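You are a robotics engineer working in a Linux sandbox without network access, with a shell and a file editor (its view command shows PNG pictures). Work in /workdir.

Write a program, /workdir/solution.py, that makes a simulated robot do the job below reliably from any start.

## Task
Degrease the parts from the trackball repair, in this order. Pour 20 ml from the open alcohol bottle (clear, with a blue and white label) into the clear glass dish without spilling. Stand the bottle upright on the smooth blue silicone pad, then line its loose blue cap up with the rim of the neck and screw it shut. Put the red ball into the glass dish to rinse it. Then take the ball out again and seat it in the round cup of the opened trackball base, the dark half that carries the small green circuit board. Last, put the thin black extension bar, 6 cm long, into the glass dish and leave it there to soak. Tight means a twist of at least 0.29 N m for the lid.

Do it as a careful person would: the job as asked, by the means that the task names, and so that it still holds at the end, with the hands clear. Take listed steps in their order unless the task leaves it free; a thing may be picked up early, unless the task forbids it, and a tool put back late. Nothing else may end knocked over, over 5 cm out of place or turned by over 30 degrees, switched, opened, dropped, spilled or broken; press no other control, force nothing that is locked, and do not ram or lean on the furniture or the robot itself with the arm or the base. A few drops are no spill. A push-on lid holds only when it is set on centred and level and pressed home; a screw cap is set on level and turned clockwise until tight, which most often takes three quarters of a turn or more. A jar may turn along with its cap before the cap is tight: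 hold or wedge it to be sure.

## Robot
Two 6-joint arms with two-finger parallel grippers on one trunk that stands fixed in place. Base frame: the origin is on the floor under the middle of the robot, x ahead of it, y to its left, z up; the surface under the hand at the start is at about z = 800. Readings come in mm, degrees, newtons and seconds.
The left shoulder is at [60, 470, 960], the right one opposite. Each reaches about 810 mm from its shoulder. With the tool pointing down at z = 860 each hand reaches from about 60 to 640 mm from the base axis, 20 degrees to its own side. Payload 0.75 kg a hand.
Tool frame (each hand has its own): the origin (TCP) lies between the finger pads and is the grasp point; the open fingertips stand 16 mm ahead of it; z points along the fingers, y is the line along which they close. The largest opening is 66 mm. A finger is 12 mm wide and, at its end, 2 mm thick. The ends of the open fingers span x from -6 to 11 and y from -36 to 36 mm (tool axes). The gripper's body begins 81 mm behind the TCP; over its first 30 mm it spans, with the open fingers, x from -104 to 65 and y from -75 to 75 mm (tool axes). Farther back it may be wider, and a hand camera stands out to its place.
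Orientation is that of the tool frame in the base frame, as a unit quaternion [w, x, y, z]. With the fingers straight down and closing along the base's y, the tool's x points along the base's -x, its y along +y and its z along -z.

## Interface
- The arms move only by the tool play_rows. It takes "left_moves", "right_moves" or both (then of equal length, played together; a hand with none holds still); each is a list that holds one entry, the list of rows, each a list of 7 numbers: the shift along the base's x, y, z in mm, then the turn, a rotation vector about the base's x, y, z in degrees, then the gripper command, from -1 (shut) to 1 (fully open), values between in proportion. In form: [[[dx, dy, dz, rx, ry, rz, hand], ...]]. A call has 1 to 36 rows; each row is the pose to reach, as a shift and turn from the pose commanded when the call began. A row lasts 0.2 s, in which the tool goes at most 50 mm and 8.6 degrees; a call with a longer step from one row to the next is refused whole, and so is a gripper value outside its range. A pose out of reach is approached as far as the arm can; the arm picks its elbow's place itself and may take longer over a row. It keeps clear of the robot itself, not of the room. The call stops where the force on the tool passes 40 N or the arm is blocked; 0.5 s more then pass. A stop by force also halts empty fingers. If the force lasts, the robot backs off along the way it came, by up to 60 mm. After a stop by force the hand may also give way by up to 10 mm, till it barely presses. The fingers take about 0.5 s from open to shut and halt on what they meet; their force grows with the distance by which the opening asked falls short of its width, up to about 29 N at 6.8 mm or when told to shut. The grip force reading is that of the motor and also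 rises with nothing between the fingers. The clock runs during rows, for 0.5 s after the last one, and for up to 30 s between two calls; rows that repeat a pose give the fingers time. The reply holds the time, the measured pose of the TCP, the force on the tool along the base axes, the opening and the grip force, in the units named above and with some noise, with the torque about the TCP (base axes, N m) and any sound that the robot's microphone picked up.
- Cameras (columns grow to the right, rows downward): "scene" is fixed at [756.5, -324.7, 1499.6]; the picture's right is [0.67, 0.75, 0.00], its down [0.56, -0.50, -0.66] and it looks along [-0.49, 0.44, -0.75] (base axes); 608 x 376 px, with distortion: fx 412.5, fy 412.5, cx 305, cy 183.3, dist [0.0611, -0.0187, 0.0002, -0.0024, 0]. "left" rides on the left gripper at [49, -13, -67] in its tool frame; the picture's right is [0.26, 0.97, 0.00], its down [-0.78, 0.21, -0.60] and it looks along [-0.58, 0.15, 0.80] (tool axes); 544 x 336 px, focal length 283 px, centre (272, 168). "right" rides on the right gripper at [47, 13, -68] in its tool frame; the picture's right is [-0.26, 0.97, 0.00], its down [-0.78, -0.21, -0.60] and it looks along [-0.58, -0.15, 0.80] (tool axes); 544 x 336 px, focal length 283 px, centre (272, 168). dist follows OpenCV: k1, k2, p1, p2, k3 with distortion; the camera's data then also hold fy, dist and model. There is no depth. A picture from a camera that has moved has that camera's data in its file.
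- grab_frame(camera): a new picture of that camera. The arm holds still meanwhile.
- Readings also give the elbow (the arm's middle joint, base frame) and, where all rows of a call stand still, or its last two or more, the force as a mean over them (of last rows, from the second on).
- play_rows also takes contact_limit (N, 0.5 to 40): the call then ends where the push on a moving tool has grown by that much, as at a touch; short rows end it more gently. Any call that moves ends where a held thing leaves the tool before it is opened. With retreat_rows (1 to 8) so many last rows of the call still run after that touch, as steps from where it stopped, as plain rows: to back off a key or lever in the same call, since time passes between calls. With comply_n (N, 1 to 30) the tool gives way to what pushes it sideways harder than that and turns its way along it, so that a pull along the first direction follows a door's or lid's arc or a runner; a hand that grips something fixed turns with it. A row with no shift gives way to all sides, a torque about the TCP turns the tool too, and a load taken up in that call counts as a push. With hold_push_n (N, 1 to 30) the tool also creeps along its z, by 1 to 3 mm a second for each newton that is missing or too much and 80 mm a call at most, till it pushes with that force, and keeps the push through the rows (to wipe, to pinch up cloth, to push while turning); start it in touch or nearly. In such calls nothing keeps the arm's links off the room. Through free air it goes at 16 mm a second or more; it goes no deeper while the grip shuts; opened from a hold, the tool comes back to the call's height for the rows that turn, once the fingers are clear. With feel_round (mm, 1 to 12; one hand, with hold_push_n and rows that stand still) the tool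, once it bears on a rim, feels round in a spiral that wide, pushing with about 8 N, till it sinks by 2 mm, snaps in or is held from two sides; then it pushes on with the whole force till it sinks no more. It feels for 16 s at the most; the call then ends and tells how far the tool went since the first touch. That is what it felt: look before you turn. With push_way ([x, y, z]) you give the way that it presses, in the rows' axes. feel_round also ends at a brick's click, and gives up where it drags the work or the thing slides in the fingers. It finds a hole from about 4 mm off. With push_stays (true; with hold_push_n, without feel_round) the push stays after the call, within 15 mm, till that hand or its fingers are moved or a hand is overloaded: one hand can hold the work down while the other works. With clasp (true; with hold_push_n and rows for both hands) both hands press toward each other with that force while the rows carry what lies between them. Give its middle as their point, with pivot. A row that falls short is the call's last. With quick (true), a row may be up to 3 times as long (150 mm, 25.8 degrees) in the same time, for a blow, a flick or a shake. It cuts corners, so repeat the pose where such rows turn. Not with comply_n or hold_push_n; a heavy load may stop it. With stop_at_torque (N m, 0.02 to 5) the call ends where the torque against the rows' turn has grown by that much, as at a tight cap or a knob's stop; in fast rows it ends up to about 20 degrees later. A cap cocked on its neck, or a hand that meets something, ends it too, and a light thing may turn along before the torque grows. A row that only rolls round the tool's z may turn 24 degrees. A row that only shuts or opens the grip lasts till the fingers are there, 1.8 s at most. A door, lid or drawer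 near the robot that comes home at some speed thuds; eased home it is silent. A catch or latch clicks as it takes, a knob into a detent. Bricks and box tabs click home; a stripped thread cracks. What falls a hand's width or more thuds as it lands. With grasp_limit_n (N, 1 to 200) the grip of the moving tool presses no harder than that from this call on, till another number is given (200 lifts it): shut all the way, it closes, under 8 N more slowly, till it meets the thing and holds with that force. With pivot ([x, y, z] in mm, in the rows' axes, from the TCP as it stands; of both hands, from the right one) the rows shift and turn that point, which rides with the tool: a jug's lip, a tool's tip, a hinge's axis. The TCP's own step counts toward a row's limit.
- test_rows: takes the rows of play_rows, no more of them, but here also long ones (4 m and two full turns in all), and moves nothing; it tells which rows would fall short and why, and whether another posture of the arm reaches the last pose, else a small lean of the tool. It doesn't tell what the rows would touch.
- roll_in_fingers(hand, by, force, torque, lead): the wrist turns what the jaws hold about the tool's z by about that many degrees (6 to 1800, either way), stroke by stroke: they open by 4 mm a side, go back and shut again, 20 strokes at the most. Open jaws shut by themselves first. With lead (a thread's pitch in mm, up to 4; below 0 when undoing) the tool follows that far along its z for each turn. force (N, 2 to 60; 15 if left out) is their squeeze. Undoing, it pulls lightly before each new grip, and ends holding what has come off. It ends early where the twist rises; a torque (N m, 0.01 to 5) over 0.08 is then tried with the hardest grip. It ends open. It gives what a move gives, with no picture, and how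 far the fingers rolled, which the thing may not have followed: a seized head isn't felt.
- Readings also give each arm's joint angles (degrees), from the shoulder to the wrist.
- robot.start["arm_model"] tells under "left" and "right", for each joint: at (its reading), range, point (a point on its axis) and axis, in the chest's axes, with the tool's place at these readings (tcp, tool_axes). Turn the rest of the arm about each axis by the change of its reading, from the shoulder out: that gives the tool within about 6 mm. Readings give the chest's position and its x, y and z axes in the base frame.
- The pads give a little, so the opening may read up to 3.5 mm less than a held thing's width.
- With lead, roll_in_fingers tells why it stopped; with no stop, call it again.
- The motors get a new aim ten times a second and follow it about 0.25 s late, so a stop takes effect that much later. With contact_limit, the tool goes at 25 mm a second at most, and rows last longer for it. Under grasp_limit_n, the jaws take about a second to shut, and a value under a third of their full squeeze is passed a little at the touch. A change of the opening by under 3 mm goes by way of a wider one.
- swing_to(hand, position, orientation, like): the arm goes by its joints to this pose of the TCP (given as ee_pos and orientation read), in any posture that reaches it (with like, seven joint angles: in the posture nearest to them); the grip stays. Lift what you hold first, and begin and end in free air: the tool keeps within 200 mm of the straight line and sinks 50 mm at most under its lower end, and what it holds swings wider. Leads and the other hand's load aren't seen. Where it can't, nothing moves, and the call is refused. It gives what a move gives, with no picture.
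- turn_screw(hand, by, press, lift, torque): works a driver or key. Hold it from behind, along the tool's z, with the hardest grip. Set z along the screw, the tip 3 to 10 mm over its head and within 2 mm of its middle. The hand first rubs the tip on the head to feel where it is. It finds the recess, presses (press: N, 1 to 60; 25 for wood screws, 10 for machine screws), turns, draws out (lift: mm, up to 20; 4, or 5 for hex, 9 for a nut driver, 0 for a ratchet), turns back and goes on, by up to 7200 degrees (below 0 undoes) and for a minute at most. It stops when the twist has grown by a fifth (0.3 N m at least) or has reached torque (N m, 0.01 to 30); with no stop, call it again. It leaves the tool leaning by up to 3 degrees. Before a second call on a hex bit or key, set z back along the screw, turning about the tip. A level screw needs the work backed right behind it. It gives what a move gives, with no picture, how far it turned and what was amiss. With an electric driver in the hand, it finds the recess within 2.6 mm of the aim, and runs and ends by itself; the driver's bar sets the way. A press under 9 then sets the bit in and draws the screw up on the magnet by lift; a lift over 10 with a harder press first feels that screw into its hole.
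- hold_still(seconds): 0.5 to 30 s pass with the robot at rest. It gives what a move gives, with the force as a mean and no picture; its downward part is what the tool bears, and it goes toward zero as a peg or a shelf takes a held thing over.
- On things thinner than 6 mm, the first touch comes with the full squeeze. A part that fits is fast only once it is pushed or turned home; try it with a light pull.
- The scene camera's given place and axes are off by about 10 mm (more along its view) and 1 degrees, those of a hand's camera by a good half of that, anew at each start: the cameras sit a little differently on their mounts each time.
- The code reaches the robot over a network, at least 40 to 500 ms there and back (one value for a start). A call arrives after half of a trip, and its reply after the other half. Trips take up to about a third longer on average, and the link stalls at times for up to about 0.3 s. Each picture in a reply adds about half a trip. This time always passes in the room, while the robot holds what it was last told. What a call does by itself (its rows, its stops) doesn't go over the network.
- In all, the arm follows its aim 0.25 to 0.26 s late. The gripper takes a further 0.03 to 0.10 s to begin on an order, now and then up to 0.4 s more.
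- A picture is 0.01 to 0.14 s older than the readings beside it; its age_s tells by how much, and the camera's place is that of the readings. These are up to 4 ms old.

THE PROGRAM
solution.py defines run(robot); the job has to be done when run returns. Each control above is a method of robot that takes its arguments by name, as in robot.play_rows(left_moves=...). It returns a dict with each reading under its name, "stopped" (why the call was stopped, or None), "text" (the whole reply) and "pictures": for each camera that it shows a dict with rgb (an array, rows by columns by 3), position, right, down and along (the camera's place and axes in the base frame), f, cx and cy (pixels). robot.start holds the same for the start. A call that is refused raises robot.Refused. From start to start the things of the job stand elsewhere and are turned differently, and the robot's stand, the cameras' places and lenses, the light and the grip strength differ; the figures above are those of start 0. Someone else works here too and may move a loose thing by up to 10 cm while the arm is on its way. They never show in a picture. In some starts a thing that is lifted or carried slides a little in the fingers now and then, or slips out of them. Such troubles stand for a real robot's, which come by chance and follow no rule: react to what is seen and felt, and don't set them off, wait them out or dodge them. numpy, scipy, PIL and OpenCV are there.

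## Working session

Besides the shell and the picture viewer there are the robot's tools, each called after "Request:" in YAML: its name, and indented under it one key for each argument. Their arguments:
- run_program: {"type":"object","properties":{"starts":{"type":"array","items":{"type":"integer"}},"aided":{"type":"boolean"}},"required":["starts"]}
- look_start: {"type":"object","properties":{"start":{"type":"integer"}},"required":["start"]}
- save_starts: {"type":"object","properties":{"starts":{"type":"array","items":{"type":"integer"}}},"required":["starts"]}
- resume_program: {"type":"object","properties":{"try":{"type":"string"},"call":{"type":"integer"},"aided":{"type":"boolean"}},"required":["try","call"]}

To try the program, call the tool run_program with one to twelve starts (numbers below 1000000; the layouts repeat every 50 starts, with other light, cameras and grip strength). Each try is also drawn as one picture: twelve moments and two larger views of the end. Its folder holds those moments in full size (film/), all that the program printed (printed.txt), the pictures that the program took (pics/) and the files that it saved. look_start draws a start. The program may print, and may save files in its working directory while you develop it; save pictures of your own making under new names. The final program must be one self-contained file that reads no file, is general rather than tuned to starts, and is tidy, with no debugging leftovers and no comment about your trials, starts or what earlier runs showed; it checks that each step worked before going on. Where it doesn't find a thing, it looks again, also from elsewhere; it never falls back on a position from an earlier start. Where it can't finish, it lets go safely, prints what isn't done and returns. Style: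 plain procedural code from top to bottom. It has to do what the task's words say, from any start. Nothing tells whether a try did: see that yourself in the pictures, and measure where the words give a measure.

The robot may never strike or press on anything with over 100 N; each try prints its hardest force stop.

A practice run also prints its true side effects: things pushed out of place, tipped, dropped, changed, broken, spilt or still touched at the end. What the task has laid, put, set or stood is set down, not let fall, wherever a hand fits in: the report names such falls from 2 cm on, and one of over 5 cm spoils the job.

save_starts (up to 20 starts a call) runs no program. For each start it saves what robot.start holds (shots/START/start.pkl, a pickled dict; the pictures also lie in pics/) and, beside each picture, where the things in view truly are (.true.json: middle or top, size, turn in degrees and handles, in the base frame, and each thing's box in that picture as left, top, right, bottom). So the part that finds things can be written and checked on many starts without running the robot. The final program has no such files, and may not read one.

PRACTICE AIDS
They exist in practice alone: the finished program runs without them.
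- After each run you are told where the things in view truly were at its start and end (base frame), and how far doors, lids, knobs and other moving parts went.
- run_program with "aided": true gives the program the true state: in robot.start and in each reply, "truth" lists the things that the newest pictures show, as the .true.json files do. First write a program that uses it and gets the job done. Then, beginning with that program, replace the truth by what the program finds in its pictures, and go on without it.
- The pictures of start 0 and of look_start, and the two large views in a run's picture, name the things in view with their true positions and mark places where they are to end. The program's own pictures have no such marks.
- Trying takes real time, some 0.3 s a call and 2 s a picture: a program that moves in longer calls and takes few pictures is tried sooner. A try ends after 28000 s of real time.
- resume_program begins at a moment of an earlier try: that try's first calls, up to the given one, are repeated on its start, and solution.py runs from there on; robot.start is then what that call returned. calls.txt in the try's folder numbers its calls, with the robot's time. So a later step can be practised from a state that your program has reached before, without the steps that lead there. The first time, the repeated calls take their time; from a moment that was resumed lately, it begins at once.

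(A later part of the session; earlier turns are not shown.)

```bash
cd /workdir && cat src/p2_camera.py src/p3_things.py
```

```text
# ---------------------------------------------------------------- the cameras

TABLE = 800.0
MAT = TABLE + 3
BENCH = (np.array([190.0, -420]), np.array([760.0, 420]))
# A calibration holds 6 joint offsets, a shift of the arm's foot, and the camera's shift and turn.
FIT_SPREAD = np.array([0.8, 0.4, 0.5, 2.5, 2, 2] + [2.5] * 3 + [6.0] * 3 + [0.4] * 3)
SCENE_SPREAD = np.array([1.0] * 9 + [12.0] * 3 + [1.0] * 3)


def box(xs, ys, zs):
    return np.array([[x, y, z] for x in xs for y in ys for z in zs], float)


def camera_pose(view, fit):
    place, axes = view["given"]
    if view["camera"] == "scene":
        return place + fit[9:12], turn(fit[12:]) @ axes
    mount, mount_axes = state["mount"][view["camera"]]
    place, axes, _ = linkage(view["camera"], view["joints"][view["camera"]] + fit[:6])
    return place + fit[6:9] + axes @ (mount + fit[9:12]), axes @ turn(fit[12:]) @ mount_axes


def project(view, points):
    """The pixels at which points appear; those behind the camera land far outside the picture."""
    local = (points - view["place"]) @ view["axes"]
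    depth = np.maximum(local[..., 2], 1e-3)
    x, y = local[..., 0] / depth, local[..., 1] / depth
    if view["distortion"] is not None:
        k1, k2, p1, p2, k3 = view["distortion"]
        r2 = np.minimum(x * x + y * y, 1.5)
        gain = 1 + r2 * (k1 + r2 * (k2 + r2 * k3))
        x, y = x * gain + 2 * p1 * x * y + p2 * (r2 + 2 * x * x), y * gain + 2 * p2 * x * y + p1 * (r2 + 2 * y * y)
    return np.clip(np.stack([x, y], -1) * view["focal"] + view["centre"], -2e4, 2e4)


def sample(image, pixels):
    flat = pixels.reshape(len(pixels), -1, 2).astype(np.float32)
    return cv2.remap(image, flat, None, cv2.INTER_LINEAR).reshape(pixels.shape[:-1] + image.shape[2:])


def robot_parts(view):
    """Point clouds whose hulls cover the fingers, hands and arms that a view may show."""
    parts = []
    for side in SIDES:
        fit = state["fit"][side]
        q = view["joints"][side] + fit[:6]
        place, axes, _ = linkage(side, q)
        tip, root = box((-7, 7), (0, 4), [17]), box((-33, 33), (0, 38), [-62])
        finger = np.linspace(tip, root, 12).reshape(-1, 3) + [0, view["gaps"][side] / 2, 0]
        shapes = [finger, finger * [1, -1, 1]]
        if side != view["camera"]:
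            shapes += [box((-35, 65), (-60, 60), (-62, -210)), box((-112, 0), (-25, 25), (-85, -140))]
            elbow = SHOULDER[side] + about_z(q[0]) @ about_y(q[1]) @ UPPER_ARM
            for end in (SHOULDER[side], place - HAND * axes[:, 2]):
                parts.append((np.linspace(elbow, end, 6)[:, None] + box(*[(-32, 32)] * 3)).reshape(-1, 3))
        parts += [place + fit[6:9] + shape @ axes.T for shape in shapes]
    return parts


def place_view(view, margin=5):
    """Give a view its calibrated pose and a mask of the pixels that the robot leaves free."""
    view["place"], view["axes"] = camera_pose(view, state["fit"][view["camera"]])
    free = np.ones(view["rgb"].shape[:2], np.float32)
    for part in robot_parts(view):
        ahead = part[(part - view["place"]) @ view["axes"][:, 2] > 5]
        if len(ahead) > 2:
            cv2.fillConvexPoly(free, cv2.convexHull(project(view, ahead).astype(np.int32)), 0)
    view["free"] = cv2.erode(free, np.ones((margin, margin)), borderValue=0)
    return view


def make_view(camera, picture):
    place = np.array(picture["position"], float)
    axes = Rotation.from_matrix(np.array([picture["right"], picture["down"], picture["along"]], float).T).as_matrix()
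    joints = {side: read_joints(side) for side in SIDES}
    if camera in SIDES:
        tool, tool_axes = read_pose(camera)
        mount, mount_axes = state["mount"].setdefault(camera, (tool_axes.T @ (place - tool), tool_axes.T @ axes))
        tool_axes = axes @ mount_axes.T
        joints[camera] = joints_near(camera, place - tool_axes @ mount, tool_axes, joints[camera])
    return place_view({
        "camera": camera, "rgb": np.array(picture["rgb"], np.float32), "given": (place, axes), "joints": joints,
        "gaps": {side: gap(side) for side in SIDES}, "distortion": picture.get("dist"),
        "focal": np.array([picture["f"], picture.get("fy", picture["f"])]),
        "centre": np.array([picture["cx"], picture["cy"]]) - 0.5})


def look(camera):
    return make_view(camera, order("grab_frame", camera=camera)["pictures"][camera])


def plane(area, z, step):
    """A grid of points over a level area (low corner, high corner); rows run along x."""
    x, y = np.meshgrid(np.arange(area[0][0], area[1][0], step), np.arange(area[0][1], area[1][1], step), indexing="ij")
    return np.stack([x, y, np.full(x.shape, z)], -1)


def blur(image, sigma):
    return cv2.GaussianBlur(image.astype(np.float32), (0, 0), sigma)


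def bench_grain(view, points, step):
    """The grain of the bench as seen from above, and masks of the bare table and of the green mat."""
    pixels = project(view, points)
    rgb = sample(blur(view["rgb"], 0.5 * step), pixels)
    soft = blur(rgb, 1.5)
    shown = (sample(view["free"], pixels) > 0.99) & (unit(view["place"] - points)[..., 2] > 0.4)
    grey = np.ptp(soft, axis=2) < 0.25 * (soft.max(2) + 15)
    green = (soft.argmax(2) == 1) & ~grey
    masks = [cv2.erode(np.float32(shown & kind), np.ones((5, 5))) for kind in (grey, green)]
    flat, shade = sum(masks), np.log(rgb.mean(2) + 10)

    def smooth(image, sigma):
        return blur(image * flat, sigma) / (blur(flat, sigma) + 1e-4)

    grain = smooth(shade, 1.1) - smooth(shade, 7)
    return np.tanh(flat * grain / np.sqrt(smooth(grain**2, 8) + 5e-4) / 2), masks


def peak(scores):
    """The highest score, and its row and column to a fraction of a cell; None if it is no clear peak."""
    i, j = np.unravel_index(scores.argmax(), scores.shape)
    c = scores[i - 1:i + 2, j - 1:j + 2]
    if c.shape != (3, 3):
        return None
    mixed = (c[2, 2] + c[0, 0] - c[2, 0] - c[0, 2]) / 4
    curve = np.array([[c[2, 1] + c[0, 1] - 2 * c[1, 1], mixed], [mixed, c[1, 2] + c[1, 0] - 2 * c[1, 1]]])
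    if np.linalg.eigvalsh(curve)[1] > -0.012:
        return None
    return c[1, 1], np.array([i, j]) - np.linalg.solve(curve, [(c[2, 1] - c[0, 1]) / 2, (c[1, 2] - c[1, 0]) / 2])


def match_grain(views, step, reach, half=13):
    """Spots of the bench that two views share: rows of (view, view, height, ray in one, ray in the other).

    The mat's grid repeats every 10 mm, so it counts only in a search narrower than that.
    """
    points = plane((BENCH[0] - reach * step, BENCH[1]), TABLE + 1, step)
    wide = half + reach
    lattice = np.zeros(points.shape[:2], bool)
    lattice[wide:-wide:half + 3, wide:-wide:half + 3] = True
    grains, heights = [], []
    for view in views:
        grain, masks = bench_grain(view, points, step)
        table, mat = (lattice & (cv2.blur(mask, (2 * half + 1, 2 * half + 1)) > 0.93) for mask in masks)
        grains.append(grain)
        heights.append(np.float32(table * TABLE + mat * MAT * (reach * step <= 5)))
    matches = []
    for a in range(len(views)):
        for b in range(a):
            shared = np.argwhere((heights[a] > 0) & (heights[a] == heights[b]))
            for i, j in shared[::len(shared) // 60 + 1]:
                best = peak(cv2.matchTemplate(grains[b][i - wide:i + wide + 1, j - wide:j + wide + 1],
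                                              grains[a][i - half:i + half + 1, j - half:j + half + 1],
                                              cv2.TM_CCOEFF_NORMED))
                if best and best[0] > 0.65:
                    twin = points[i, j] + np.r_[(best[1] - reach) * step, 0]
                    matches.append(np.r_[a, b, heights[a][i, j], (points[i, j] - views[a]["place"]) @ views[a]["axes"],
                                         (twin - views[b]["place"]) @ views[b]["axes"]])
    return np.array(matches).reshape(-1, 9)


def calibrate(views):
    """Fit the arms' and cameras' errors so that all views agree on the table's grain.

    Returns, for each hand, how many of its views are borne out by others.
    """
    cameras = SIDES + ("scene",)
    spread = np.array([FIT_SPREAD, FIT_SPREAD, SCENE_SPREAD])

    def misses(scaled):
        fits = dict(zip(cameras, scaled.reshape(3, -1) * spread))
        places, axes = map(np.array, zip(*(camera_pose(view, fits[view["camera"]]) for view in views)))
        spots = []
        for k in (0, 1):
            rays = np.einsum("nij,nj->ni", axes[pairs[:, k]], matches[:, 3 + 3 * k:6 + 3 * k])
            origins = places[pairs[:, k]]
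            spots.append(origins[:, :2] + rays[:, :2] * (matches[:, 2:3] - origins[:, 2:]) / rays[:, 2:])
        return spots[0] - spots[1]

    scaled = (np.array([state["fit"][camera] for camera in cameras]) / spread).ravel()
    for step, reach, margin, tolerances in ((2.0, 36, 41, (30, 10, 4, 2)), (1.5, 10, 15, (4, 2, 1)), (1.0, 5, 9, (1, 0.7))):
        matches = match_grain([place_view(view, margin if view["camera"] in SIDES else 9) for view in views], step, reach)
        pairs = matches[:, :2].astype(int)
        for tolerance in tolerances:
            weight = 0.5 / np.hypot(tolerance, length(misses(scaled)))[:, None]
            scaled = least_squares(lambda x: np.r_[(misses(x) * weight).ravel(), x], scaled, max_nfev=5).x
        state["fit"] = dict(zip(cameras, scaled.reshape(3, -1) * spread))
    state['dbg'] = (matches, misses(scaled))
    agreed = np.bincount(pairs[length(misses(scaled)) < 1.5].ravel(), minlength=len(views))
    for view in views:
        place_view(view)
    return {side: sum(n > 20 for n, view in zip(agreed, views) if view["camera"] == side) for side in SIDES}


# ---------------------------------------------------------------- the things

BLUE, RED, LIGHT = np.array([-0.5, -0.5, 1]), np.array([1, -0.5, -0.5]), np.ones(3) / 3
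BOTTLE_HEIGHT, BOTTLE_RADIUS = 108.0, 22.0


def circle(radius, z, angles=np.arange(0, 360, 10.0)):
    angles = np.radians(angles)
    return np.stack([radius * np.cos(angles), radius * np.sin(angles), np.full(len(angles), z)], -1)


def outline(points, eye, count=40):
    """The outline of a convex solid as seen from eye, running anticlockwise."""
    ahead = unit(points.mean(0) - eye)
    right = unit(np.cross(ahead, [0.01, 0.02, 1]))
    seen = (points - eye) @ np.array([right, np.cross(right, ahead), ahead]).T
    hull = cv2.convexHull((1000 * seen[:, :2] / seen[:, 2:]).astype(np.float32), returnPoints=False)[:, 0]
    loop = points[np.r_[hull, hull[0]]]
    run = np.r_[0, np.cumsum(length(np.cross(np.diff(loop, axis=0), ahead)))]
    return np.stack([np.interp(np.linspace(0, run[-1], count, endpoint=False), run, part) for part in loop.T], -1)


def bottle_edges(eye):
    front = np.degrees(np.arctan2(eye[1], eye[0]))
    flank = np.degrees(np.arccos(min(BOTTLE_RADIUS / length(eye[:2]), 0.9)))
    arc = front + np.linspace(-0.85, 0.85, 14) * flank
    left, right = circle(BOTTLE_RADIUS, 0, [front - flank, front + flank])
    rise = np.linspace(5, 68, 24)[:, None] * UP
    ring = outline(np.vstack([circle(14, 91.3), circle(14, 92.7)]), eye, 30)
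    return [(ring, BLUE), (circle(BOTTLE_RADIUS, 55, arc), BLUE), (circle(BOTTLE_RADIUS, 65, arc[::-1]), BLUE),
            (left + rise, None), (right + rise, None)]


def find_edge(view, points, colour, reach):
    """Search across a curve for a step with more of a colour on its left (None: any step).

    Returns the pixel normals, where the step lies along them, how clear it is (0 to 1), and what shows.
    """
    pixels = project(view, points)
    normals = unit(np.gradient(pixels, axis=0) + 1e-9)[:, ::-1] * [-1, 1]
    reach = np.clip(reach * view["focal"][0] / length(points.mean(0) - view["place"]), 1.5, 40)
    steps = np.arange(-reach - 3, reach + 3.1, 0.5)
    lines = pixels[:, None] + steps[:, None] * normals[:, None]
    rgb = sample(view["rgb"], lines)
    change = -6 * gaussian_filter1d(rgb, 1.8, axis=1, order=1)
    change = length(change) / 1.7 if colour is None else change @ colour
    free = sample(view["free"], lines) > 0.99
    best = np.argmax(np.where(free & (abs(steps) <= reach), change * (1 - 0.5 * (steps / reach)**2), -1)[:, 1:-1], 1) + 1
    rows = np.arange(len(points))
    before, top, after = (change[rows, best + k] for k in (-1, 0, 1))
    offsets = steps[best] + np.clip(0.25 * (after - before) / np.maximum(2 * top - before - after, 1e-6), -0.3, 0.3)
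    clear = np.clip((top / (rgb.mean((1, 2)) + 30) - 0.04) / 0.08, 0, 1) * (top >= np.maximum(before, after))
    return normals, (pixels * normals).sum(1) + offsets, clear * free[rows, best], free[:, len(steps) // 2]


def fit_pose(views, edges, pose, spread, reaches=(6, 3, 1.5, 1.5)):
    """Move a thing's pose, within a spread of shift and turn, until its edges lie on those in the views.

    Returns the pose, the share of the visible edges that were found, and how many views' worth were visible.
    """
    def moved(x):
        return pose[0] + x[:3] * spread[:3], turn(x[3:] * spread[3:]) @ pose[1]

    def misses(x):
        place, axes = moved(x)
        return np.concatenate([(project(view, place + points @ axes.T) * normals).sum(1) - target
                               for view, points, normals, target, _, _ in found])

    x = np.zeros(6)
    for reach in reaches:
        place, axes = moved(x)
        found = [(view, points, *find_edge(view, place + points @ axes.T, colour, reach))
                 for view in views for points, colour in edges((view["place"] - place) @ axes)]
        clear, shown = (np.concatenate([entry[k] for entry in found]) for k in (4, 5))
        for tolerance in (reach, reach / 2):
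            weight = clear / np.hypot(tolerance, misses(x))
            x = least_squares(lambda y: np.r_[misses(y) * weight, y], x, max_nfev=4).x
    return moved(x), (clear * shown)[abs(misses(x)) < 1.5].sum() / max(shown.sum(), 1), shown.mean() * len(views)
```

```bash
cd /workdir && cat dev/hooks.py dev/e7.py dev/off.py dev/common.py dev/mk.sh dev/sh.py dev/vol.py
```

```text
# ======================= development hooks =======================
import pickle, time, traceback
LOG=[];OUT=open('out.txt','w')
def say(*a): print(*a,file=OUT,flush=True)
def f(v,fm='%.1f'): return '['+' '.join(fm%x for x in np.ravel(v))+']'
_order=order
import copy,os
STATES={}
def order(name,**kw):
    STATES[NCALL[0]]=pickle.dumps(({k:v for k,v in state.items() if k not in('robot','reading','views','map')},{k:v for k,v in state['reading'].items() if k not in('pictures','truth','text')},TRUTH))
    r=_order(name,**kw)
    if r.get('truth'):
        for t in r['truth']: TRUTH[t['name']+('_top' if 'top' in t else '')]=t
    NCALL[0]+=1
    if name=='grab_frame':
        cam=kw['camera'];p=dict(r['pictures'][cam]);p.update(cam=cam,tag=TAG[0],truth=r.get('truth'),call=NCALL[0],
            read={k:v for k,v in state['reading'].items() if k not in('pictures','truth','text')},fit={s:v.copy() for s,v in state['fit'].items()})
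        LOG.append(('pic',p))
    else: LOG.append((name,kw,{k:v for k,v in r.items() if k!='pictures'}))
    extra={k:v for k,v in r.items() if not (k.startswith(('left_','right_','chest')) or 'joints allow' in k or k in('stopped','text','truth','pictures','time_s','taken','stops so far'))}
    if r['stopped'] or extra: say('  !!',NCALL[0],name,r['stopped'] or '',extra)
    return r
TRUTH={};TAG=[''];NCALL=[0]
def snap(cam,tag=''):
    TAG[0]=tag;order('grab_frame',camera=cam);TAG[0]=''
def tc(n): t=TRUTH[n];return np.array(t.get('centre') or t['top'],float)
def tell(*names):
    for n in names: say('  T',NCALL[0],state['reading']['time_s'],{k:v for k,v in TRUTH.get(n,{}).items() if k not in('size','box')})
def where(side,p=None,R=None,tag=''):
    a,B=tool_pose(side);q=read_joints(side)
    say('  @',NCALL[0],tag,side,f(a),*(['err',f(a-p),f(turn_between(R,B))] if p is not None else []),'q',f(q,'%.0f'),'lag',f(joints_near(side,*state['aim'][side],q)-q,'%.2f'),'F',f(state['reading'][side+'_wrist_force']),'M',f(state['reading'][side+'_wrist_torque'],'%.2f'),'gap',gap(side))
CAL0={'left':np.array([0.57, -0.22, 0.38, -1.81, -0.92, -2.65, -1.29, 1.41, 0.75, -5.6, -2.3, -9.17, -0.08, -0.21, -0.0]),
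 'right':np.array([-1.03, -0.61, 0.71, 3.33, -1.79, 1.77, -2.62, -1.5, 2.23, 1.57, 7.61, 2.64, -0.11, -0.51, 0.03])}
_run=globals().get('run')
def run(robot):
    LOG.append(('start',robot.start))
    for t in robot.start.get('truth') or []: TRUTH[t['name']+('_top' if 'top' in t else '')]=t
    try:
        if 'exp' in globals(): begin(robot);exp(robot)
        else: _run(robot)
    except Exception: say(traceback.format_exc());print('EXCEPTION',traceback.format_exc()[-200:])
    finally: pickle.dump(LOG,open('log.pkl','wb'));pickle.dump(STATES,open('states.pkl','wb'))
def go(side,p,R,speed=35,spin=7,n=0,tag='',**kw):
    p=np.array(p,float);glide(side,[(p,R)],speed,spin,**kw);where(side,p,R,tag)
    if n: settle(side,p,R,n);where(side,p,R,'  settled')
def restore(runname,call):
    st,rd,tr=pickle.loads(pickle.load(open('/workdir/runs/%s/states.pkl'%runname,'rb'))[call])
    state.update(st);TRUTH.update(tr);NCALL[0]=call
    if 'time_s' not in state['reading']: state['reading']=rd
SURVEY = [((260, -250, 1080), 30, -10, 0), ((300, -100, 985), 15, 30, 0), ((400, -50, 985), -60, 0, 0),
          ((470, -30, 985), 45, 15, 0), ((450, -10, 1000), 50, 15, -110), ((430, -170, 1000), 160, 0, 0),
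          ((300, -130, 1040), 90, -10, 0), ((340, -220, 980), 95, 35, 0)]
def survey():
    views=[make_view(c,p) for c,p in state['robot'].start['pictures'].items()]
    park('right')
    for side,m in (('left',-1),('right',1)):
        for place,yaw,lean,roll in SURVEY:
            p,R=np.array(place,float)*[1,m,1],facing(m*yaw,lean,m*roll)
            travel(side,p,R);where(side,p,R,'survey');TAG[0]='survey';views.append(look(side))
        park(side)
    views.append(look('scene'));TAG[0]=''
    say(calibrate(views));say(state['fit'])
    return views
def view_pose(target,heading,down,dist):
    R=facing(heading,54-down);return target-R@np.array([47-.58*dist,0,-68+.81*dist]),R
def inspect(tag):
    b=tc('alcohol bottle');az=TRUTH['alcohol bottle']['yaw']+90;t=b+[0,0,-4]
    for off in (0,15,-15,30,-30,45,-45):
        for side in SIDES:
            P=[view_pose(t,az+180+off,d,135) for d in (45,28,14)]
            if all(reachable(side,*p) for p in P) and reachable(side,*aloft(side,*P[0])):
                travel(side,*P[0]);snap(side,tag)
                for p in P[1:]: go(side,*p);snap(side,tag)
                go(side,*P[0]);park(side);return
def dishpics(tag):
    d=tc('glass dish');h=bearing('right',d)-35
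    P=[view_pose(at_height(d,803),h,dn,150) for dn in (50,28)]
    if np.hypot(*(tc('alcohol bottle')-P[1][0])[:2])<130 or not all(reachable('right',*p) for p in P): return
    travel('right',*P[0]);snap('right',tag);go('right',*P[1]);snap('right',tag);go('right',*P[0]);park('right')
def exp(robot):
    survey();tell('alcohol bottle','glass dish')
    inspect('before');dishpics('dry')
    b=tc('alcohol bottle');d=tc('glass dish');S='right';L=55;H=58
    final=[81,83,79,85][int(b[0])%4];say('FINAL',final)
    def pose(mouth,psi,th):
        R=about_z(psi)@about_y(th);z=830+108*np.cos(np.radians(th))+22*np.sin(np.radians(th))
        return at_height(mouth,z)-R[:,2]*(108-H),R@facing(0,L)
    g=at_height(b,800+H)
    psi=[bearing(S,b)+o for o in (30,25,20,35,40,15) if reachable(S,g,facing(bearing(S,b)+o,L))][0];R=facing(psi,L);fw=about_z(psi)[:,0]
    travel(S,g-65*fw+[0,0,25],R);snap(S,'pregrasp');g=at_height(tc('alcohol bottle'),800+H)
    go(S,g,R,12,n=1.5);snap(S,'open');set_opening(S,0);where(S,g,R);snap(S,'held');tell('alcohol bottle')
    go(S,g+[0,0,35],R,12);snap(S,'held');tell('alcohol bottle')
    d=tc('glass dish');phi=bearing('left',d);ps=phi+90;m=d-8*about_z(ps)[:,0]
    o=view_pose(at_height(d-40*about_z(ps)[:,0],850),phi,30,235);say(reachable('left',*o));travel('left',*o);snap('left','dish')
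    P=[pose(g+(m-g)*t,psi+(ps-psi)*t,65*t) for t in np.linspace(0,1,9)[1:]];say([reachable(S,*p) for p in P])
    glide(S,P,15,4);where(S,*P[-1]);snap('left','pour');snap(S,'pour');tell('alcohol bottle')
    for th in [70,73]+list(range(75,final+1)):
        go(S,*pose(m,ps,th),5,1,tag=str(th));order('hold_still',seconds=1.5);snap('left','pour%d'%th);tell('alcohol bottle')
    for k in range(5):
        order('hold_still',seconds=6);snap('left','wait')
    snap(S,'pour');tell('alcohol bottle')
    s=at_height(tc('blue silicone pad_top')+[-10,-20,0],803+H)
    p1=[bearing(S,s)+o for o in (30,25,20,35,40,15) if reachable(S,s,facing(bearing(S,s)+o,L)) and reachable(S,s+[0,0,30],facing(bearing(S,s)+o,L))][0]
    go(S,*pose(m,ps,60),10,3);snap('left','after');park('left')
    P=[pose(m+(s-m)*t*t,ps+(p1-ps)*t,60*(1-t)) for t in np.linspace(0,1,9)[1:]];say([reachable(S,*p) for p in P])
    glide(S,P,15,4);R=facing(p1,L);go(S,s+[0,0,10],R,8,n=1.5);go(S,s-[0,0,2],R,4,free=False);tell('alcohol bottle');set_opening(S,66);tell('alcohol bottle')
    go(S,s-65*about_z(p1)[:,0]+[0,0,25],R,15);snap(S,'stood');park(S);tell('alcohol bottle')
    inspect('later');dishpics('wet')
"""offline access to the program's own functions"""
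import pickle,glob,time,sys,json
from common import grid,label,draw,runlog,pics,load
for _f in sorted(glob.glob('/workdir/src/p[0-9]*.py')): exec(compile(open(_f).read(),_f,'exec'))
np.set_printoptions(linewidth=200,suppress=True,precision=2)
class FakeRobot:
    class Refused(Exception): pass
    def __init__(s,start): s.start=start
def open_run(name):
    L=runlog(name);begin(FakeRobot(L[0][1]))
    first=[make_view(c,p) for c,p in L[0][1]['pictures'].items()]
    return L,first
def as_view(p,fit=None):
    state['reading']=p['read']
    if fit is not None: state['fit']=dict(state['fit'],**fit)
    v=make_view(p['cam'],p);v['tag']=p.get('tag');v['call']=p.get('call');v['truth']={t['name']+('_top' if 'top' in t else ''):t for t in p.get('truth') or []};return v
def u8(a): return np.clip(a,0,255).astype(np.uint8)
import pickle, json, glob, numpy as np, cv2
def load(s):
    st=pickle.load(open(f'/workdir/shots/{s}/start.pkl','rb'))
    tr={}
    for c in ('scene','left','right'):
        for t in json.load(open(f'/workdir/shots/{s}/pics/000_{c}.true.json'))['things']:
            k=t['name']+('_top' if 'top' in t else '')
            tr.setdefault(k,dict(t)); tr[k].pop('box',None)
            if 'box' in t: tr[k]['box_'+c]=t['box']
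    return st,tr
def camR(p): return np.array([p['right'],p['down'],p['along']],float).T
def proj(p,X):
    X=np.atleast_2d(np.asarray(X,float)); c=(X-np.asarray(p['position']))@camR(p)
    x=c[:,0]/c[:,2];y=c[:,1]/c[:,2]
    if 'dist' in p:
        k1,k2,p1,p2,k3=p['dist'];r2=x*x+y*y;g=1+k1*r2+k2*r2*r2+k3*r2**3
        x,y=x*g+2*p1*x*y+p2*(r2+2*x*x),y*g+p1*(r2+2*y*y)+2*p2*x*y
    return np.c_[p['f']*x+p['cx'],p.get('fy',p['f'])*y+p['cy']]
def circ(c,r,n=40):
    a=np.linspace(0,2*np.pi,n); return np.c_[c[0]+r*np.cos(a),c[1]+r*np.sin(a),np.full(n,c[2])]
def draw(im,uv,col=(255,255,0),s=1,closed=False):
    cv2.polylines(im,[np.round((np.clip(uv,-3000,3000)*s)*16).astype(np.int32)],closed,col,1,cv2.LINE_AA,4)
def grid(ims,n,name,s=1):
    ims=list(ims)
    h=max(i.shape[0] for i in ims);w=max(i.shape[1] for i in ims)
    ims=[np.pad(i,((0,h-i.shape[0]),(0,w-i.shape[1]),(0,0))) for i in ims]
    while len(ims)%n: ims.append(np.zeros_like(ims[0]))
    g=np.vstack([np.hstack(ims[i:i+n]) for i in range(0,len(ims),n)])
    if s!=1: g=cv2.resize(g,None,fx=s,fy=s,interpolation=cv2.INTER_CUBIC if s>1 else cv2.INTER_AREA)
    cv2.imwrite('/workdir/view/'+name+'.png',g[...,::-1])
def runlog(name):
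    return pickle.load(open(f'/workdir/runs/{name}/log.pkl','rb'))
def pics(name): return [e[1] for e in runlog(name) if e[0]=='pic']
def label(im,t):
    im=im.copy();cv2.putText(im,str(t),(4,18),0,0.6,(255,255,0),1,cv2.LINE_AA);return im
import sys; sys.path.insert(0,'/workdir/src')
np.set_printoptions(linewidth=200,suppress=True,precision=2)
import p1_motion as M1
def calcam(p,fit=None):
    s=p['cam'];M1.state['reading']=p['read'];M1.state['fit']=fit or p['fit'];F=M1.state['fit'][s]
    a,A=M1.read_pose(s);b,B=M1.tool_pose(s)
    q=dict(p);q['position']=b+B@(A.T@(p['position']-a)+F[9:12]);q['right'],q['down'],q['along']=(B@M1.turn(F[12:15])@A.T@camR(p)).T
    q['tool']=(b,B);return q
def sample(p,X,interp=cv2.INTER_CUBIC):
    uv=(proj(p,X.reshape(-1,3))-.5).reshape(*X.shape[:-1],2).astype(np.float32)
    return cv2.remap(p['rgb'],uv[...,0],uv[...,1],interp)
def billboard(p,foot,up=(0,0,1),k=7,w=30,h0=-8,h1=116,ticks=True):
    up=np.array(up,float);s=np.cross(foot-p['position'],up);s/=np.linalg.norm(s)
    hs=np.arange(h1,h0,-1/k);ws=np.arange(-w,w,1/k)
    im=sample(p,foot+hs[:,None,None]*up+ws[None,:,None]*s)
    if ticks:
        for h in range(0,h1,10):
            y=int((h1-h)*k);cv2.putText(im,str(h),(0,y),0,.45,(255,255,0))
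            for x in range(-20,21,10): cv2.drawMarker(im,(int((x+w)*k),y),(255,0,0),0,7)
    return im
def unwrap(p,foot,up=(0,0,1),k=7,r=21.,h0=-8,h1=116):
    up=np.array(up,float);s=np.cross(foot-p['position'],up);s/=np.linalg.norm(s);n=np.cross(s,up)
    hs=np.arange(h1,h0,-1/k);a=np.arcsin(np.arange(-20,20,1/k)/21)
    im=sample(p,foot+hs[:,None,None]*up+r*(np.sin(a)[None,:,None]*s+np.cos(a)[None,:,None]*n))
    for h in range(0,h1,10):
        y=int((h1-h)*k);cv2.putText(im,str(h),(0,y),0,.45,(255,255,0));cv2.line(im,(0,y),(40,y),(255,0,0))
    return im
#!/bin/bash
cd /workdir; cat src/p[0-9]*.py dev/hooks.py ${1:+dev/$1} > solution.py; python3 -m py_compile solution.py
from off import *
def show(v,edges,pose,k=3,half=(60,140)):
    im=cv2.resize(u8(v['rgb']),None,fx=k,fy=k,interpolation=cv2.INTER_CUBIC)
    for pts,c in edges((v['place']-pose[0])@pose[1]):
        for u in project(v,pose[0]+pts@pose[1].T): cv2.circle(im,tuple(np.int32((u+.5)*k*16)),20,(255,0,0),-1,cv2.LINE_AA,4)
    return im
def bill(v,pose,k=8,r=0):
    foot,R=pose;up=R[:,2];s=unit(np.cross(foot-v['place'],up));n=np.cross(s,up)
    hs=np.arange(114,-6,-1/k);ws=np.arange(-26,26,1/k) if not r else np.arange(-20,20,1/k)
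    X=foot+hs[:,None,None]*up+ws[None,:,None]*s+(np.sqrt(r*r-ws**2)[None,:,None]*n if r else 0)
    im=sample(v['rgb'],project(v,X))
    if r:
        g=im.mean(2);im=np.dstack([128+8*(blur(g,2)-blur(g,30))]*3)
    im=u8(im)
    for h in range(0,114,10):
        y=int((114-h)*k);cv2.putText(im,str(h),(0,y),0,.45,(255,255,0));cv2.line(im,(0,y),(40,y),(255,0,0));cv2.line(im,(im.shape[1]//2-4,y),(im.shape[1]//2+4,y),(255,0,0))
    return im
if __name__=='__main__':
  ims=[];B=[]
  for s,tag in ((0,'before'),(1,'before'),(1,'later'),(9,'before')):
    open_run('013_start%d'%s)
    V=[as_view(p,p['fit']) for p in pics('013_start%d'%s) if p['tag']==tag]
    t=V[0]['truth']['alcohol bottle']['centre']
    pose,sup,vis=fit_pose(V,bottle_edges,(np.array(t)-[0,0,54],np.eye(3)),np.array([10,10,10,5,5,.1]));print(t,pose[0],np.degrees(pose[1][:2,2]),sup,vis)
    for v in V:
        p1,sup,vis=fit_pose([v],bottle_edges,pose,np.array([10,10,10,5,5,.1]));print('   ',p1[0],np.degrees(p1[1][:2,2]),sup,vis)
    ims+=[show(v,bottle_edges,pose)[::-1,::-1][60:960,600:1050] for v in V[1:2]]
    B+=[bill(v,pose,r=21)[280:640] for v in V]
  grid(ims,4,'a');grid(B,6,'b')
import numpy as np
def V(t,head=0,wall=1.0,floor=1.5):
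    h=np.arange(floor,108,.1);r=np.interp(h,[0,70,75,80,90,93,108],[22,22,21,18.5,13,11.2,11.2])-wall
    t=np.radians(t);z0=108*np.cos(t)-r[-1]*np.sin(t)+head
    x=np.clip((z0-h*np.cos(t))/np.sin(t)/r,-1,1)
    return (r*r*(np.arccos(-x)+x*np.sqrt(1-x*x))).sum()*.1/1000
if __name__=='__main__':
    for t in range(70,92,2): print(t,[round(V(t,h),1) for h in (0,1,2,3)])
    print(np.pi*21**2*55.5/1000)
```

```bash
cd /workdir && cat dev/e6.py; ls runs/013_start1 runs/013_start1/pics | head -80; cat runs/013_start1/out.txt | cut -c1-220 | tail -70; cat shots/1/pics/000_scene.true.json | head -c 5000
```

```text
def brief(tag=''):
    r=state['reading'];q=read_joints('left');lag=joints_near('left',*state['aim']['left'],q)-q
    l,b=TRUTH['lid'],TRUTH['alcohol bottle']
    say(NCALL[0],tag,'q5 %.1f lag %.2f'%(q[5],lag[5]),'ML',r['left_wrist_torque'][2],'MR',r['right_wrist_torque'][2],'Fz',r['left_wrist_force'][2],'lid',l['yaw'],l['tilt'],l['centre'][2],'bot',b['yaw'],'rel',(b['yaw']-l['yaw'])%360,b['centre'],b['tilt'],f(tool_pose('left')[0]),f(tool_pose('right')[0]),gap('left'),gap('right'))
def exp(robot):
    restore('011_start0',55)
    b=tc('alcohol bottle');R=facing(bearing('left',b)+150,0)
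    go('left',at_height(b,922),R,4,free=False);brief()
    set_opening('left',40);brief()
    go('left',at_height(b,922),R,4,n=0.8);set_opening('left',0);brief()
    p=at_height(b,919)
    glide('left',[(p-[0,0,a/120],about_z(-a)@R) for a in range(15,226,15)],spin=8,free=False,rest=3);brief()
    for a in range(228,300,3):
        glide('left',[(p-[0,0,a/120],about_z(-a)@R)],spin=8,free=False,rest=1);brief(a)
    snap('left','on');snap('right','on');snap('scene','on');brief()
    set_opening('left',40);brief()
runs/013_start1:
calls.txt
film
film.png
log.pkl
out.txt
pics
printed.txt
solution.py
states.pkl

runs/013_start1/pics:
000_left.json
000_left.png
000_right.json
000_right.png
000_scene.json
000_scene.png
004_left.json
004_left.png
006_left.json
006_left.png
009_left.json
009_left.png
011_left.json
011_left.png
014_left.json
014_left.png
016_left.json
016_left.png
019_left.json
019_left.png
021_left.json
021_left.png
025_right.json
025_right.png
028_right.json
028_right.png
030_right.json
030_right.png
033_right.json
033_right.png
035_right.json
035_right.png
038_right.json
038_right.png
040_right.json
040_right.png
043_right.json
043_right.png
045_scene.json
045_scene.png
048_right.json
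048_right.png
050_right.json
050_right.png
052_right.json
052_right.png
058_right.json
058_right.png
065_right.json
065_right.png
067_right.json
067_right.png
070_right.json
070_right.png
072_left.json
072_left.png
075_left.json
075_left.png
076_right.json
076_right.png
079_left.json
079_left.png
083_left.json
083_left.png
086_left.json
086_left.png
089_left.json
089_left.png
  @ 4 survey left [298.2 99.8 989.5] err [-1.8 -0.2 4.5] [-0.9 -0.1 -0.5] q [-67 5 103 28 55 -65] lag [-0.14 1.08 0.16 0.72 -0.03 -0.62] F [1.5 -1.5 7.1] M [0.27 0.19 0.17] gap 66.1
  @ 6 survey left [397.4 49.8 983.3] err [-2.6 -0.2 -1.7] [1.0 -0.2 0.2] q [-52 42 41 1 98 -112] lag [0.72 0.46 -0.55 -1.21 -0.27 0.27] F [0.2 0.0 3.3] M [0.36 0.14 -0.02] gap 66.1
  @ 8 survey left [470.1 28.3 981.9] err [0.1 -1.7 -3.1] [-0.9 0.9 -0.5] q [-47 45 36 -1 84 -2] lag [-0.19 0.43 -0.67 1.11 -0.10 -0.38] F [-24.2 23.6 -9.5] M [-0.18 -0.23 0.05] gap 66.1
  @ 10 survey left [450.2 10.5 996.5] err [0.2 0.5 -3.5] [2.0 1.4 -0.3] q [-50 54 16 0 98 111] lag [-0.19 -6.20 12.53 0.25 -8.69 -0.02] F [-9.0 10.9 -1.3] M [-0.26 -0.25 0.04] gap 66.1
  @ 12 survey left [430.4 169.8 1002.4] err [0.4 -0.2 2.4] [1.0 1.6 0.0] q [-39 26 65 -0 91 121] lag [0.10 -3.56 3.44 0.21 -3.49 0.24] F [14.7 -13.4 2.8] M [-0.24 -0.17 0.03] gap 66.1
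  @ 14 survey left [298.3 134.2 1048.3] err [-1.7 4.2 8.3] [-0.5 1.1 -0.2] q [-57 16 71 4 101 34] lag [-0.82 -2.15 1.77 1.44 -1.65 -0.82] F [11.2 -14.0 3.4] M [-0.32 -0.13 -0.08] gap 66.1
  @ 16 survey left [336.9 221.1 987.4] err [-3.1 1.1 7.4] [-0.6 0.2 0.0] q [-25 -4 116 -39 61 88] lag [-0.10 -1.82 1.30 -0.11 -2.16 0.61] F [12.9 -6.7 0.5] M [0.17 0.19 -0.14] gap 66.1
  @ 19 survey right [258.5 -249.8 1083.7] err [-1.5 0.2 3.7] [0.7 0.2 -0.3] q [46 -6 93 3 102 16] lag [0.38 0.61 -0.42 -0.24 0.02 0.15] F [-9.1 -11.2 -9.8] M [0.19 -0.34 0.03] gap 66.1
  @ 21 survey right [299.0 -101.3 987.1] err [-1.0 -1.3 2.1] [0.4 0.1 0.7] q [67 5 103 -28 55 65] lag [0.48 0.96 -0.08 -0.87 0.08 1.09] F [1.8 2.0 6.7] M [-0.29 0.18 -0.19] gap 66.1
  @ 23 survey right [395.9 -49.0 983.2] err [-4.1 1.0 -1.8] [-1.2 -0.1 0.3] q [52 42 41 -1 98 111] lag [-0.61 0.22 -0.26 1.24 -0.62 -0.14] F [-20.7 -25.4 -9.8] M [0.22 -0.24 0.03] gap 66.1
  @ 25 survey right [466.2 -27.8 978.6] err [-3.8 2.2 -6.4] [0.5 0.9 -0.1] q [47 44 38 0 83 3] lag [0.01 1.09 -2.42 -0.55 0.81 -0.21] F [-14.7 -15.1 -3.8] M [-0.27 0.18 -0.06] gap 66.1
  @ 27 survey right [450.0 -8.6 993.2] err [-0.0 1.4 -6.8] [-1.5 1.4 -0.3] q [50 52 20 0 95 -110] lag [0.22 -4.41 8.31 -0.39 -5.97 -0.28] F [-16.4 -20.1 -7.0] M [0.26 -0.22 0.00] gap 66.1
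  @ 29 survey right [427.7 -168.3 992.5] err [-2.3 1.7 -7.5] [-2.0 2.1 0.1] q [39 26 66 -0 91 -121] lag [-0.31 -3.35 2.48 -0.21 -2.58 -0.24] F [19.4 17.5 5.8] M [-0.11 0.29 -0.04] gap 66.1
  @ 31 survey right [297.3 -132.4 1041.1] err [-2.7 -2.4 1.1] [0.0 0.9 0.2] q [57 17 72 -5 100 -34] lag [0.51 -2.09 0.91 -1.11 -0.76 0.48] F [12.6 16.5 4.3] M [0.37 -0.07 0.08] gap 66.1
  @ 33 survey right [338.3 -222.0 987.0] err [-1.7 -2.0 7.0] [0.7 0.2 -0.3] q [25 -4 116 39 61 -88] lag [0.37 -1.47 1.06 -0.05 -2.07 -0.30] F [14.5 7.1 1.0] M [-0.14 0.21 0.23] gap 66.1
{'left': np.int64(9), 'right': np.int64(9)}
{'left': array([-0.14298347, -0.28369809,  0.12300909,  1.02171755, -1.11989844,
       -1.90164476, -0.17486469,  0.10709462, -2.73723472, -3.33742802,
        5.92888191,  6.54572438,  0.59223526,  0.14393246, -0.13961056]), 'right': array([ 6.50583801e-01,  1.01517072e-01, -3.34894007e-01, -1.35842899e+00,
       -1.86282595e+00,  8.95799341e-02, -1.23506893e+00,  6.83687349e-01,
       -4.72320347e+00, -4.00362359e+00, -6.02076275e-01,  5.18260649e+00,
        2.12967108e-01,  4.44856930e-01,  3.53213373e-03]), 'scene': array([ 3.80262872e-19,  5.79638693e-19,  1.34896511e-19,  6.39219488e-21,
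        2.65375561e-20, -2.00468548e-19, -2.20367472e-19, -1.40385746e-19,
        7.64062194e-21,  1.26892705e+01, -7.11703525e+00,  2.89466884e+00,
        6.01853554e-01,  9.61730061e-02,  4.99410403e-01])}
  T 36 68.1 {'name': 'alcohol bottle', 'centre': [378.0, -20.0, 854.0], 'yaw': -111.0, 'tilt': 0, 'foot_top_z': [800.0, 908.0]}
  T 36 68.1 {'name': 'glass dish', 'centre': [396.0, -123.0, 811.0], 'yaw': -119.0, 'tilt': 0, 'foot_top_z': [800.0, 822.0]}
  @ 39  right [415.2 -48.9 883.6] err [-0.2 -1.7 10.2] [-0.3 0.4 0.5] q [40 50 47 27 92 -105] lag [-0.03 -1.05 1.83 0.16 -2.68 -0.66] F [-11.6 -9.8 1.1] M [-0.14 -0.07 -0.01] gap 66.1
  @ 41  right [418.2 -50.6 870.5] err [-0.7 -0.9 8.9] [-0.2 0.3 0.4] q [36 56 44 39 96 -110] lag [-0.06 -0.79 1.19 0.14 -1.91 -1.26] F [-27.5 -18.9 0.4] M [-0.04 -0.32 -0.21] gap 66.1
  @ 43  right [405.8 -46.9 869.4] err [-2.5 -5.0 -16.5] [-2.1 1.8 -0.1] q [47 48 51 10 87 -97] lag [0.42 -3.06 1.59 -0.74 -2.27 0.06] F [24.4 24.7 -0.7] M [-0.16 0.32 0.10] gap 66.1
FINAL 79
  @ 47  right [374.0 -23.8 857.2] err [-4.0 -3.8 -0.8] [0.1 1.4 -0.6] q [42 30 105 94 35 -119] lag [0.50 0.36 -1.11 0.17 -1.50 0.15] F [-9.7 -12.4 5.3] M [0.12 0.08 0.33] gap 66.1
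  @ 51   settled right [375.7 -21.6 855.2] err [-2.3 -1.6 -2.8] [-0.5 0.7 0.0] q [43 31 105 93 35 -119] lag [0.46 -1.31 0.24 1.22 -1.24 -1.49] F [10.5 8.9 -5.0] M [-0.02 -0.03 -0.14] gap 66.1
  @ 53  right [375.3 -22.0 854.9] err [-2.7 -2.0 -3.1] [-0.4 0.7 0.0] q [43 31 105 93 35 -119] lag [0.45 -1.27 0.02 0.79 -1.22 -1.00] F [5.3 5.2 -0.2] M [-0.03 -0.03 -0.28] gap 42.0
  T 54 114.9 {'name': 'alcohol bottle', 'centre': [370.0, -19.0, 854.0], 'yaw': -110.0, 'tilt': 1, 'foot_top_z': [800.0, 909.0]}
  @ 55  right [376.2 -20.1 894.1] err [-1.8 -0.1 1.1] [-0.1 0.6 0.1] q [43 26 103 85 35 -109] lag [0.42 -2.10 -0.69 0.92 -1.01 -0.78] F [-1.9 -0.5 -10.0] M [-0.07 -0.16 -0.33] gap 42.0
  T 56 116.7 {'name': 'alcohol bottle', 'centre': [371.0, -17.0, 894.0], 'yaw': -110.0, 'tilt': 1, 'foot_top_z': [839.0, 948.0]}
True
[True, True, True, True, True, True, True, True]
  @ 59  right [348.3 -148.6 876.3] err [-1.3 0.7 1.8] [1.4 0.6 -0.3] q [45 27 87 6 77 15] lag [0.36 0.77 -1.26 -0.46 0.21 0.62] F [-14.0 -12.5 -2.1] M [0.15 -0.35 0.04] gap 41.6
  T 61 126.8 {'name': 'alcohol bottle', 'centre': [341.0, -151.0, 874.0], 'yaw': -178.0, 'tilt': 62, 'foot_top_z': [825.0, 922.0]}
  @ 62 70 right [346.1 -148.5 871.3] err [-2.1 1.7 0.8] [0.7 -0.0 -0.3] q [45 30 83 6 82 15] lag [0.14 1.03 -1.64 -0.43 0.68 0.22] F [-13.8 -15.1 -2.1] M [0.33 -0.18 -0.07] gap 41.6
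  T 64 131.3 {'name': 'alcohol bottle', 'centre': [339.0, -150.0, 869.0], 'yaw': 176.0, 'tilt': 67, 'foot_top_z': [824.0, 915.0]}
  @ 65 73 right [346.9 -148.9 868.0] err [-0.6 1.6 -0.0] [0.4 0.4 0.3] q [45 33 80 7 86 14] lag [0.09 0.68 -1.16 -0.33 0.31 -0.27] F [-15.5 -14.2 -2.1] M [0.15 -0.35 0.00] gap 41.6
  T 67 135.2 {'name': 'alcohol bottle', 'centre': [339.0, -151.0, 866.0], 'yaw': 173.0, 'tilt': 71, 'foot_top_z': [823.0, 909.0]}
  @ 68 75 right [346.3 -149.6 866.5] err [-0.7 1.1 0.2] [0.3 0.1 -0.3] q [45 34 79 7 88 15] lag [0.08 0.79 -1.28 -0.25 0.46 0.17] F [-16.4 -13.9 -1.0] M [0.20 -0.32 0.05] gap 41.6
  T 70 138.8 {'name': 'alcohol bottle', 'centre': [339.0, -152.0, 864.0], 'yaw': 169.0, 'tilt': 72, 'foot_top_z': [822.0, 906.0]}
  @ 71 76 right [344.6 -149.6 865.1] err [-2.2 1.3 -0.3] [0.3 0.5 -0.2] q [45 35 78 8 90 14] lag [0.08 0.79 -1.42 -0.41 0.44 -0.33] F [-16.3 -14.9 -1.4] M [0.13 -0.35 -0.02] gap 41.6
  T 73 142.3 {'name': 'alcohol bottle', 'centre': [337.0, -152.0, 863.0], 'yaw': 167.0, 'tilt': 74, 'foot_top_z': [822.0, 904.0]}
  @ 74 77 right [345.0 -149.3 865.5] err [-1.7 1.6 1.0] [0.5 0.4 0.2] q [45 35 77 8 91 14] lag [0.04 0.90 -1.39 -0.34 0.40 -0.02] F [-17.0 -14.2 -0.8] M [0.16 -0.37 -0.04] gap 41.6
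  T 76 145.8 {'name': 'alcohol bottle', 'centre': [337.0, -152.0, 863.0], 'yaw': 167.0, 'tilt': 75, 'foot_top_z': [823.0, 903.0]}
  @ 77 78 right [345.5 -150.3 863.2] err [-1.0 0.8 -0.4] [0.3 0.2 -0.1] q [44 36 76 8 92 14] lag [0.09 0.93 -1.58 -0.47 0.65 0.34] F [-14.7 -14.6 -0.7] M [0.18 -0.33 -0.01] gap 41.6
  T 79 149.3 {'name': 'alcohol bottle', 'centre': [337.0, -153.0, 861.0], 'yaw': 164.0, 'tilt': 76, 'foot_top_z': [822.0, 901.0]}
  @ 80 79 right [345.1 -150.8 863.2] err [-1.2 0.3 0.5] [0.1 0.1 -0.1] q [44 37 76 8 93 14] lag [0.03 1.07 -1.72 -0.50 0.62 -0.13] F [-15.0 -13.1 -1.4] M [0.28 -0.26 -0.09] gap 41.6
  T 82 152.8 {'name': 'alcohol bottle', 'centre': [337.0, -154.0, 862.0], 'yaw': 161.0, 'tilt': 77, 'foot_top_z': [823.0, 900.0]}
  T 93 186.8 {'name': 'alcohol bottle', 'centre': [339.0, -153.0, 860.0], 'yaw': 161.0, 'tilt': 77, 'foot_top_z': [822.0, 899.0]}
  @ 94  right [350.0 -147.7 879.1] err [-1.3 0.6 1.1] [0.9 -0.3 0.0] q [46 24 92 3 71 16] lag [0.45 -1.48 -0.14 -0.77 -0.05 0.59] F [14.3 14.5 -3.0] M [-0.14 0.30 0.02] gap 41.6
[True, True, True, True, True, True, True, True]
  @ 98  right [404.5 78.6 866.1] err [-5.5 -1.4 -4.9] [-0.5 0.9 1.1] q [48 45 74 70 37 -90] lag [0.36 0.26 -0.12 0.27 -1.66 -0.18] F [3.9 4.3 4.6] M [-0.10 0.13 0.36] gap 41.6
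  @ 99   settled right [409.3 81.0 870.3] err [-0.7 1.0 -0.7] [0.3 -0.1 0.4] q [48 45 74 70 36 -91] lag [0.32 -1.98 -1.11 -0.41 -1.31 0.64] F [-3.4 -5.4 -7.1] M [0.00 0.07 0.07] gap 41.6
  @ 100  right [409.0 81.4 859.3] err [-1.0 1.4 0.3] [0.5 0.4 0.3] q [48 46 74 73 36 -93] lag [0.33 0.10 0.25 -0.62 -1.65 0.31] F [2.6 2.3 7.1] M [-0.19 0.16 0.35] gap 41.6
  T 100 203.6 {'name': 'alcohol bottle', 'centre': [405.0, 85.0, 858.0], 'yaw': -107.0, 'tilt': 3, 'foot_top_z': [802.0, 913.0]}
  T 101 205.2 {'name': 'alcohol bottle', 'centre': [405.0, 87.0, 857.0], 'yaw': -107.0, 'tilt': 0, 'foot_top_z': [803.0, 911.0]}
  @ 102  right [406.4 17.0 882.9] err [-0.8 1.9 -3.1] [0.1 0.9 0.7] q [42 35 89 76 39 -101] lag [0.18 -2.62 0.91 0.55 -1.41 -0.77] F [14.4 14.2 -7.1] M [-0.12 -0.20 -0.26] gap 65.8
  T 104 212.1 {'name': 'alcohol bottle', 'centre': [405.0, 87.0, 857.0], 'yaw': -107.0, 'tilt': 0, 'foot_top_z': [803.0, 911.0]}
  @ 107  left [442.3 110.5 878.3] err [-3.5 1.8 1.9] [1.0 1.5 -0.5] q [-35 51 48 -24 97 120] lag [-0.02 -0.82 1.60 -0.22 -2.86 0.72] F [-26.1 17.6 -0.9] M [-0.08 -0.30 0.16] gap 66.1
  @ 109  left [448.0 111.2 871.0] err [-1.6 0.5 6.4] [0.6 1.0 -0.9] q [-31 61 35 -36 107 120] lag [0.10 -1.66 3.30 -0.01 -3.42 1.67] F [-30.6 17.2 -1.0] M [-0.03 -0.31 0.21] gap 66.1
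  @ 111  left [438.2 109.6 878.6] err [0.2 5.1 -10.3] [2.2 1.6 0.4] q [-41 43 58 -9 86 114] lag [-0.41 -3.17 2.44 0.36 -3.27 -0.05] F [24.0 -19.0 -0.5] M [0.15 0.32 -0.10] gap 66.1
  @ 115  right [337.0 -130.7 841.7] err [-0.6 3.5 8.2] [1.1 -0.7 0.6] q [58 18 115 -35 35 76] lag [0.18 -1.10 -0.21 -0.14 -0.02 0.30] F [9.3 14.4 -5.0] M [-0.28 0.12 -0.18] gap 65.8
  @ 117  right [352.3 -127.7 855.0] err [-0.9 3.5 1.4] [0.8 -0.3 0.7] q [50 24 96 -1 58 40] lag [-0.14 1.03 -1.27 0.06 0.39 0.10] F [-12.0 -13.4 -0.5] M [0.22 -0.29 0.04] gap 65.8
{"time_s": 0.0, "things": [{"name": "alcohol bottle", "centre": [378.0, -20.0, 854.0], "size": [44.0, 44.0, 108.0], "yaw": -111.0, "tilt": 0, "foot_top_z": [800.0, 908.0], "box": [308, 185, 330, 225]}, {"name": "glass dish", "centre": [396.0, -123.0, 811.0], "size": [86.0, 86.0, 22.0], "yaw": -119.0, "tilt": 0, "foot_top_z": [800.0, 822.0], "box": [264, 225, 306, 268]}, {"name": "blue silicone pad", "top": [420.0, 100.0, 803.0], "size": [140.0, 110.0], "yaw": -90.0}, {"name": "red trackball ball", "centre": [500.0, -240.0, 824.0], "size": [34.0, 34.0, 34.0], "yaw": -90.0, "tilt": 0, "foot_top_z": [807.0, 841.0], "box": [256, 310, 275, 330]}, {"name": "trackball's ball cup", "top": [591.0, -5.0, 807.0], "size": [34.0, 34.0], "yaw": -90.0}, {"name": "black extension bar", "centre": [558.0, -100.0, 807.0], "size": [9.0, 7.0, 60.0], "yaw": -90.0, "tilt": 90, "foot_top_z": [803.0, 810.0], "box": [333, 289, 356, 316]}, {"name": "blue silicone pad", "centre": [420.0, 100.0, 801.0], "size": [150.0, 120.0, 3.0], "yaw": -90.0, "tilt": 0, "foot_top_z": [800.0, 803.0], "box": [330, 169, 413, 239]}, {"name": "lid", "centre": [460.0, -30.0, 808.0], "size": [28.0, 28.0, 16.0], "yaw": -90.0, "tilt": 0, "foot_top_z": [800.0, 816.0], "box": [332, 237, 346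, 252]}, {"name": "small white dish", "centre": [500.0, -240.0, 810.0], "size": [70.0, 68.0, 19.0], "yaw": -90.0, "tilt": 0, "foot_top_z": [800.0, 819.0], "box": [246, 302, 285, 341]}, {"name": "battery test button", "centre": [512.0, -300.0, 819.0], "handles": [[512.0, -300.0, 821.0]], "moves": "slides", "axis": [0.0, 0.0, -1.0], "now": -0.0, "shut_open": [0.0, 2.0], "box": [236, 343, 246, 353]}, {"name": "battery tester", "centre": [550.0, -300.0, 816.0], "size": [50.0, 120.0, 32.0], "yaw": -90.0, "tilt": 0, "foot_top_z": [800.0, 832.0], "box": [223, 330, 278, 377]}, {"name": "trackball base", "centre": [614.0, -21.0, 814.0], "size": [135.0, 96.0, 21.0], "yaw": -90.0, "tilt": 0, "foot_top_z": [803.0, 824.0], "box": [363, 273, 423, 330]}, {"name": "green grid mat", "centre": [651.0, 49.0, 801.0], "size": [450.0, 300.0, 3.0], "yaw": -90.0, "tilt": 0, "foot_top_z": [800.0, 803.0], "box": [297, 187, 572, 380]}, {"name": "crocodile clip jaw", "centre": [685.0, 97.0, 816.0], "moves": "turns", "axis": [1.0, 0.0, 0.0], "pivot": [685.0, 95.0, 813.0], "now": -0.0, "shut_open": [0.0, 24.0], "box": [461, 286, 471, 296]}, {"name": "steel crocodile clip", "centre": [685.0, 99.0, 813.0], "size": [27.0, 6.0, 4.0], "yaw": -90.0, "tilt": 0, "foot_top_z": [810.0, 815.0]}, {"name": "grey and purple screwdriver", "centre": [645.0, -134.0, 814.0], "size": [23.0, 23.0, 110.0], "yaw": 97.0, "tilt": 91, "foot_top_z": [801.0, 826.0], "box": [337, 326, 388, 377]}]}
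```

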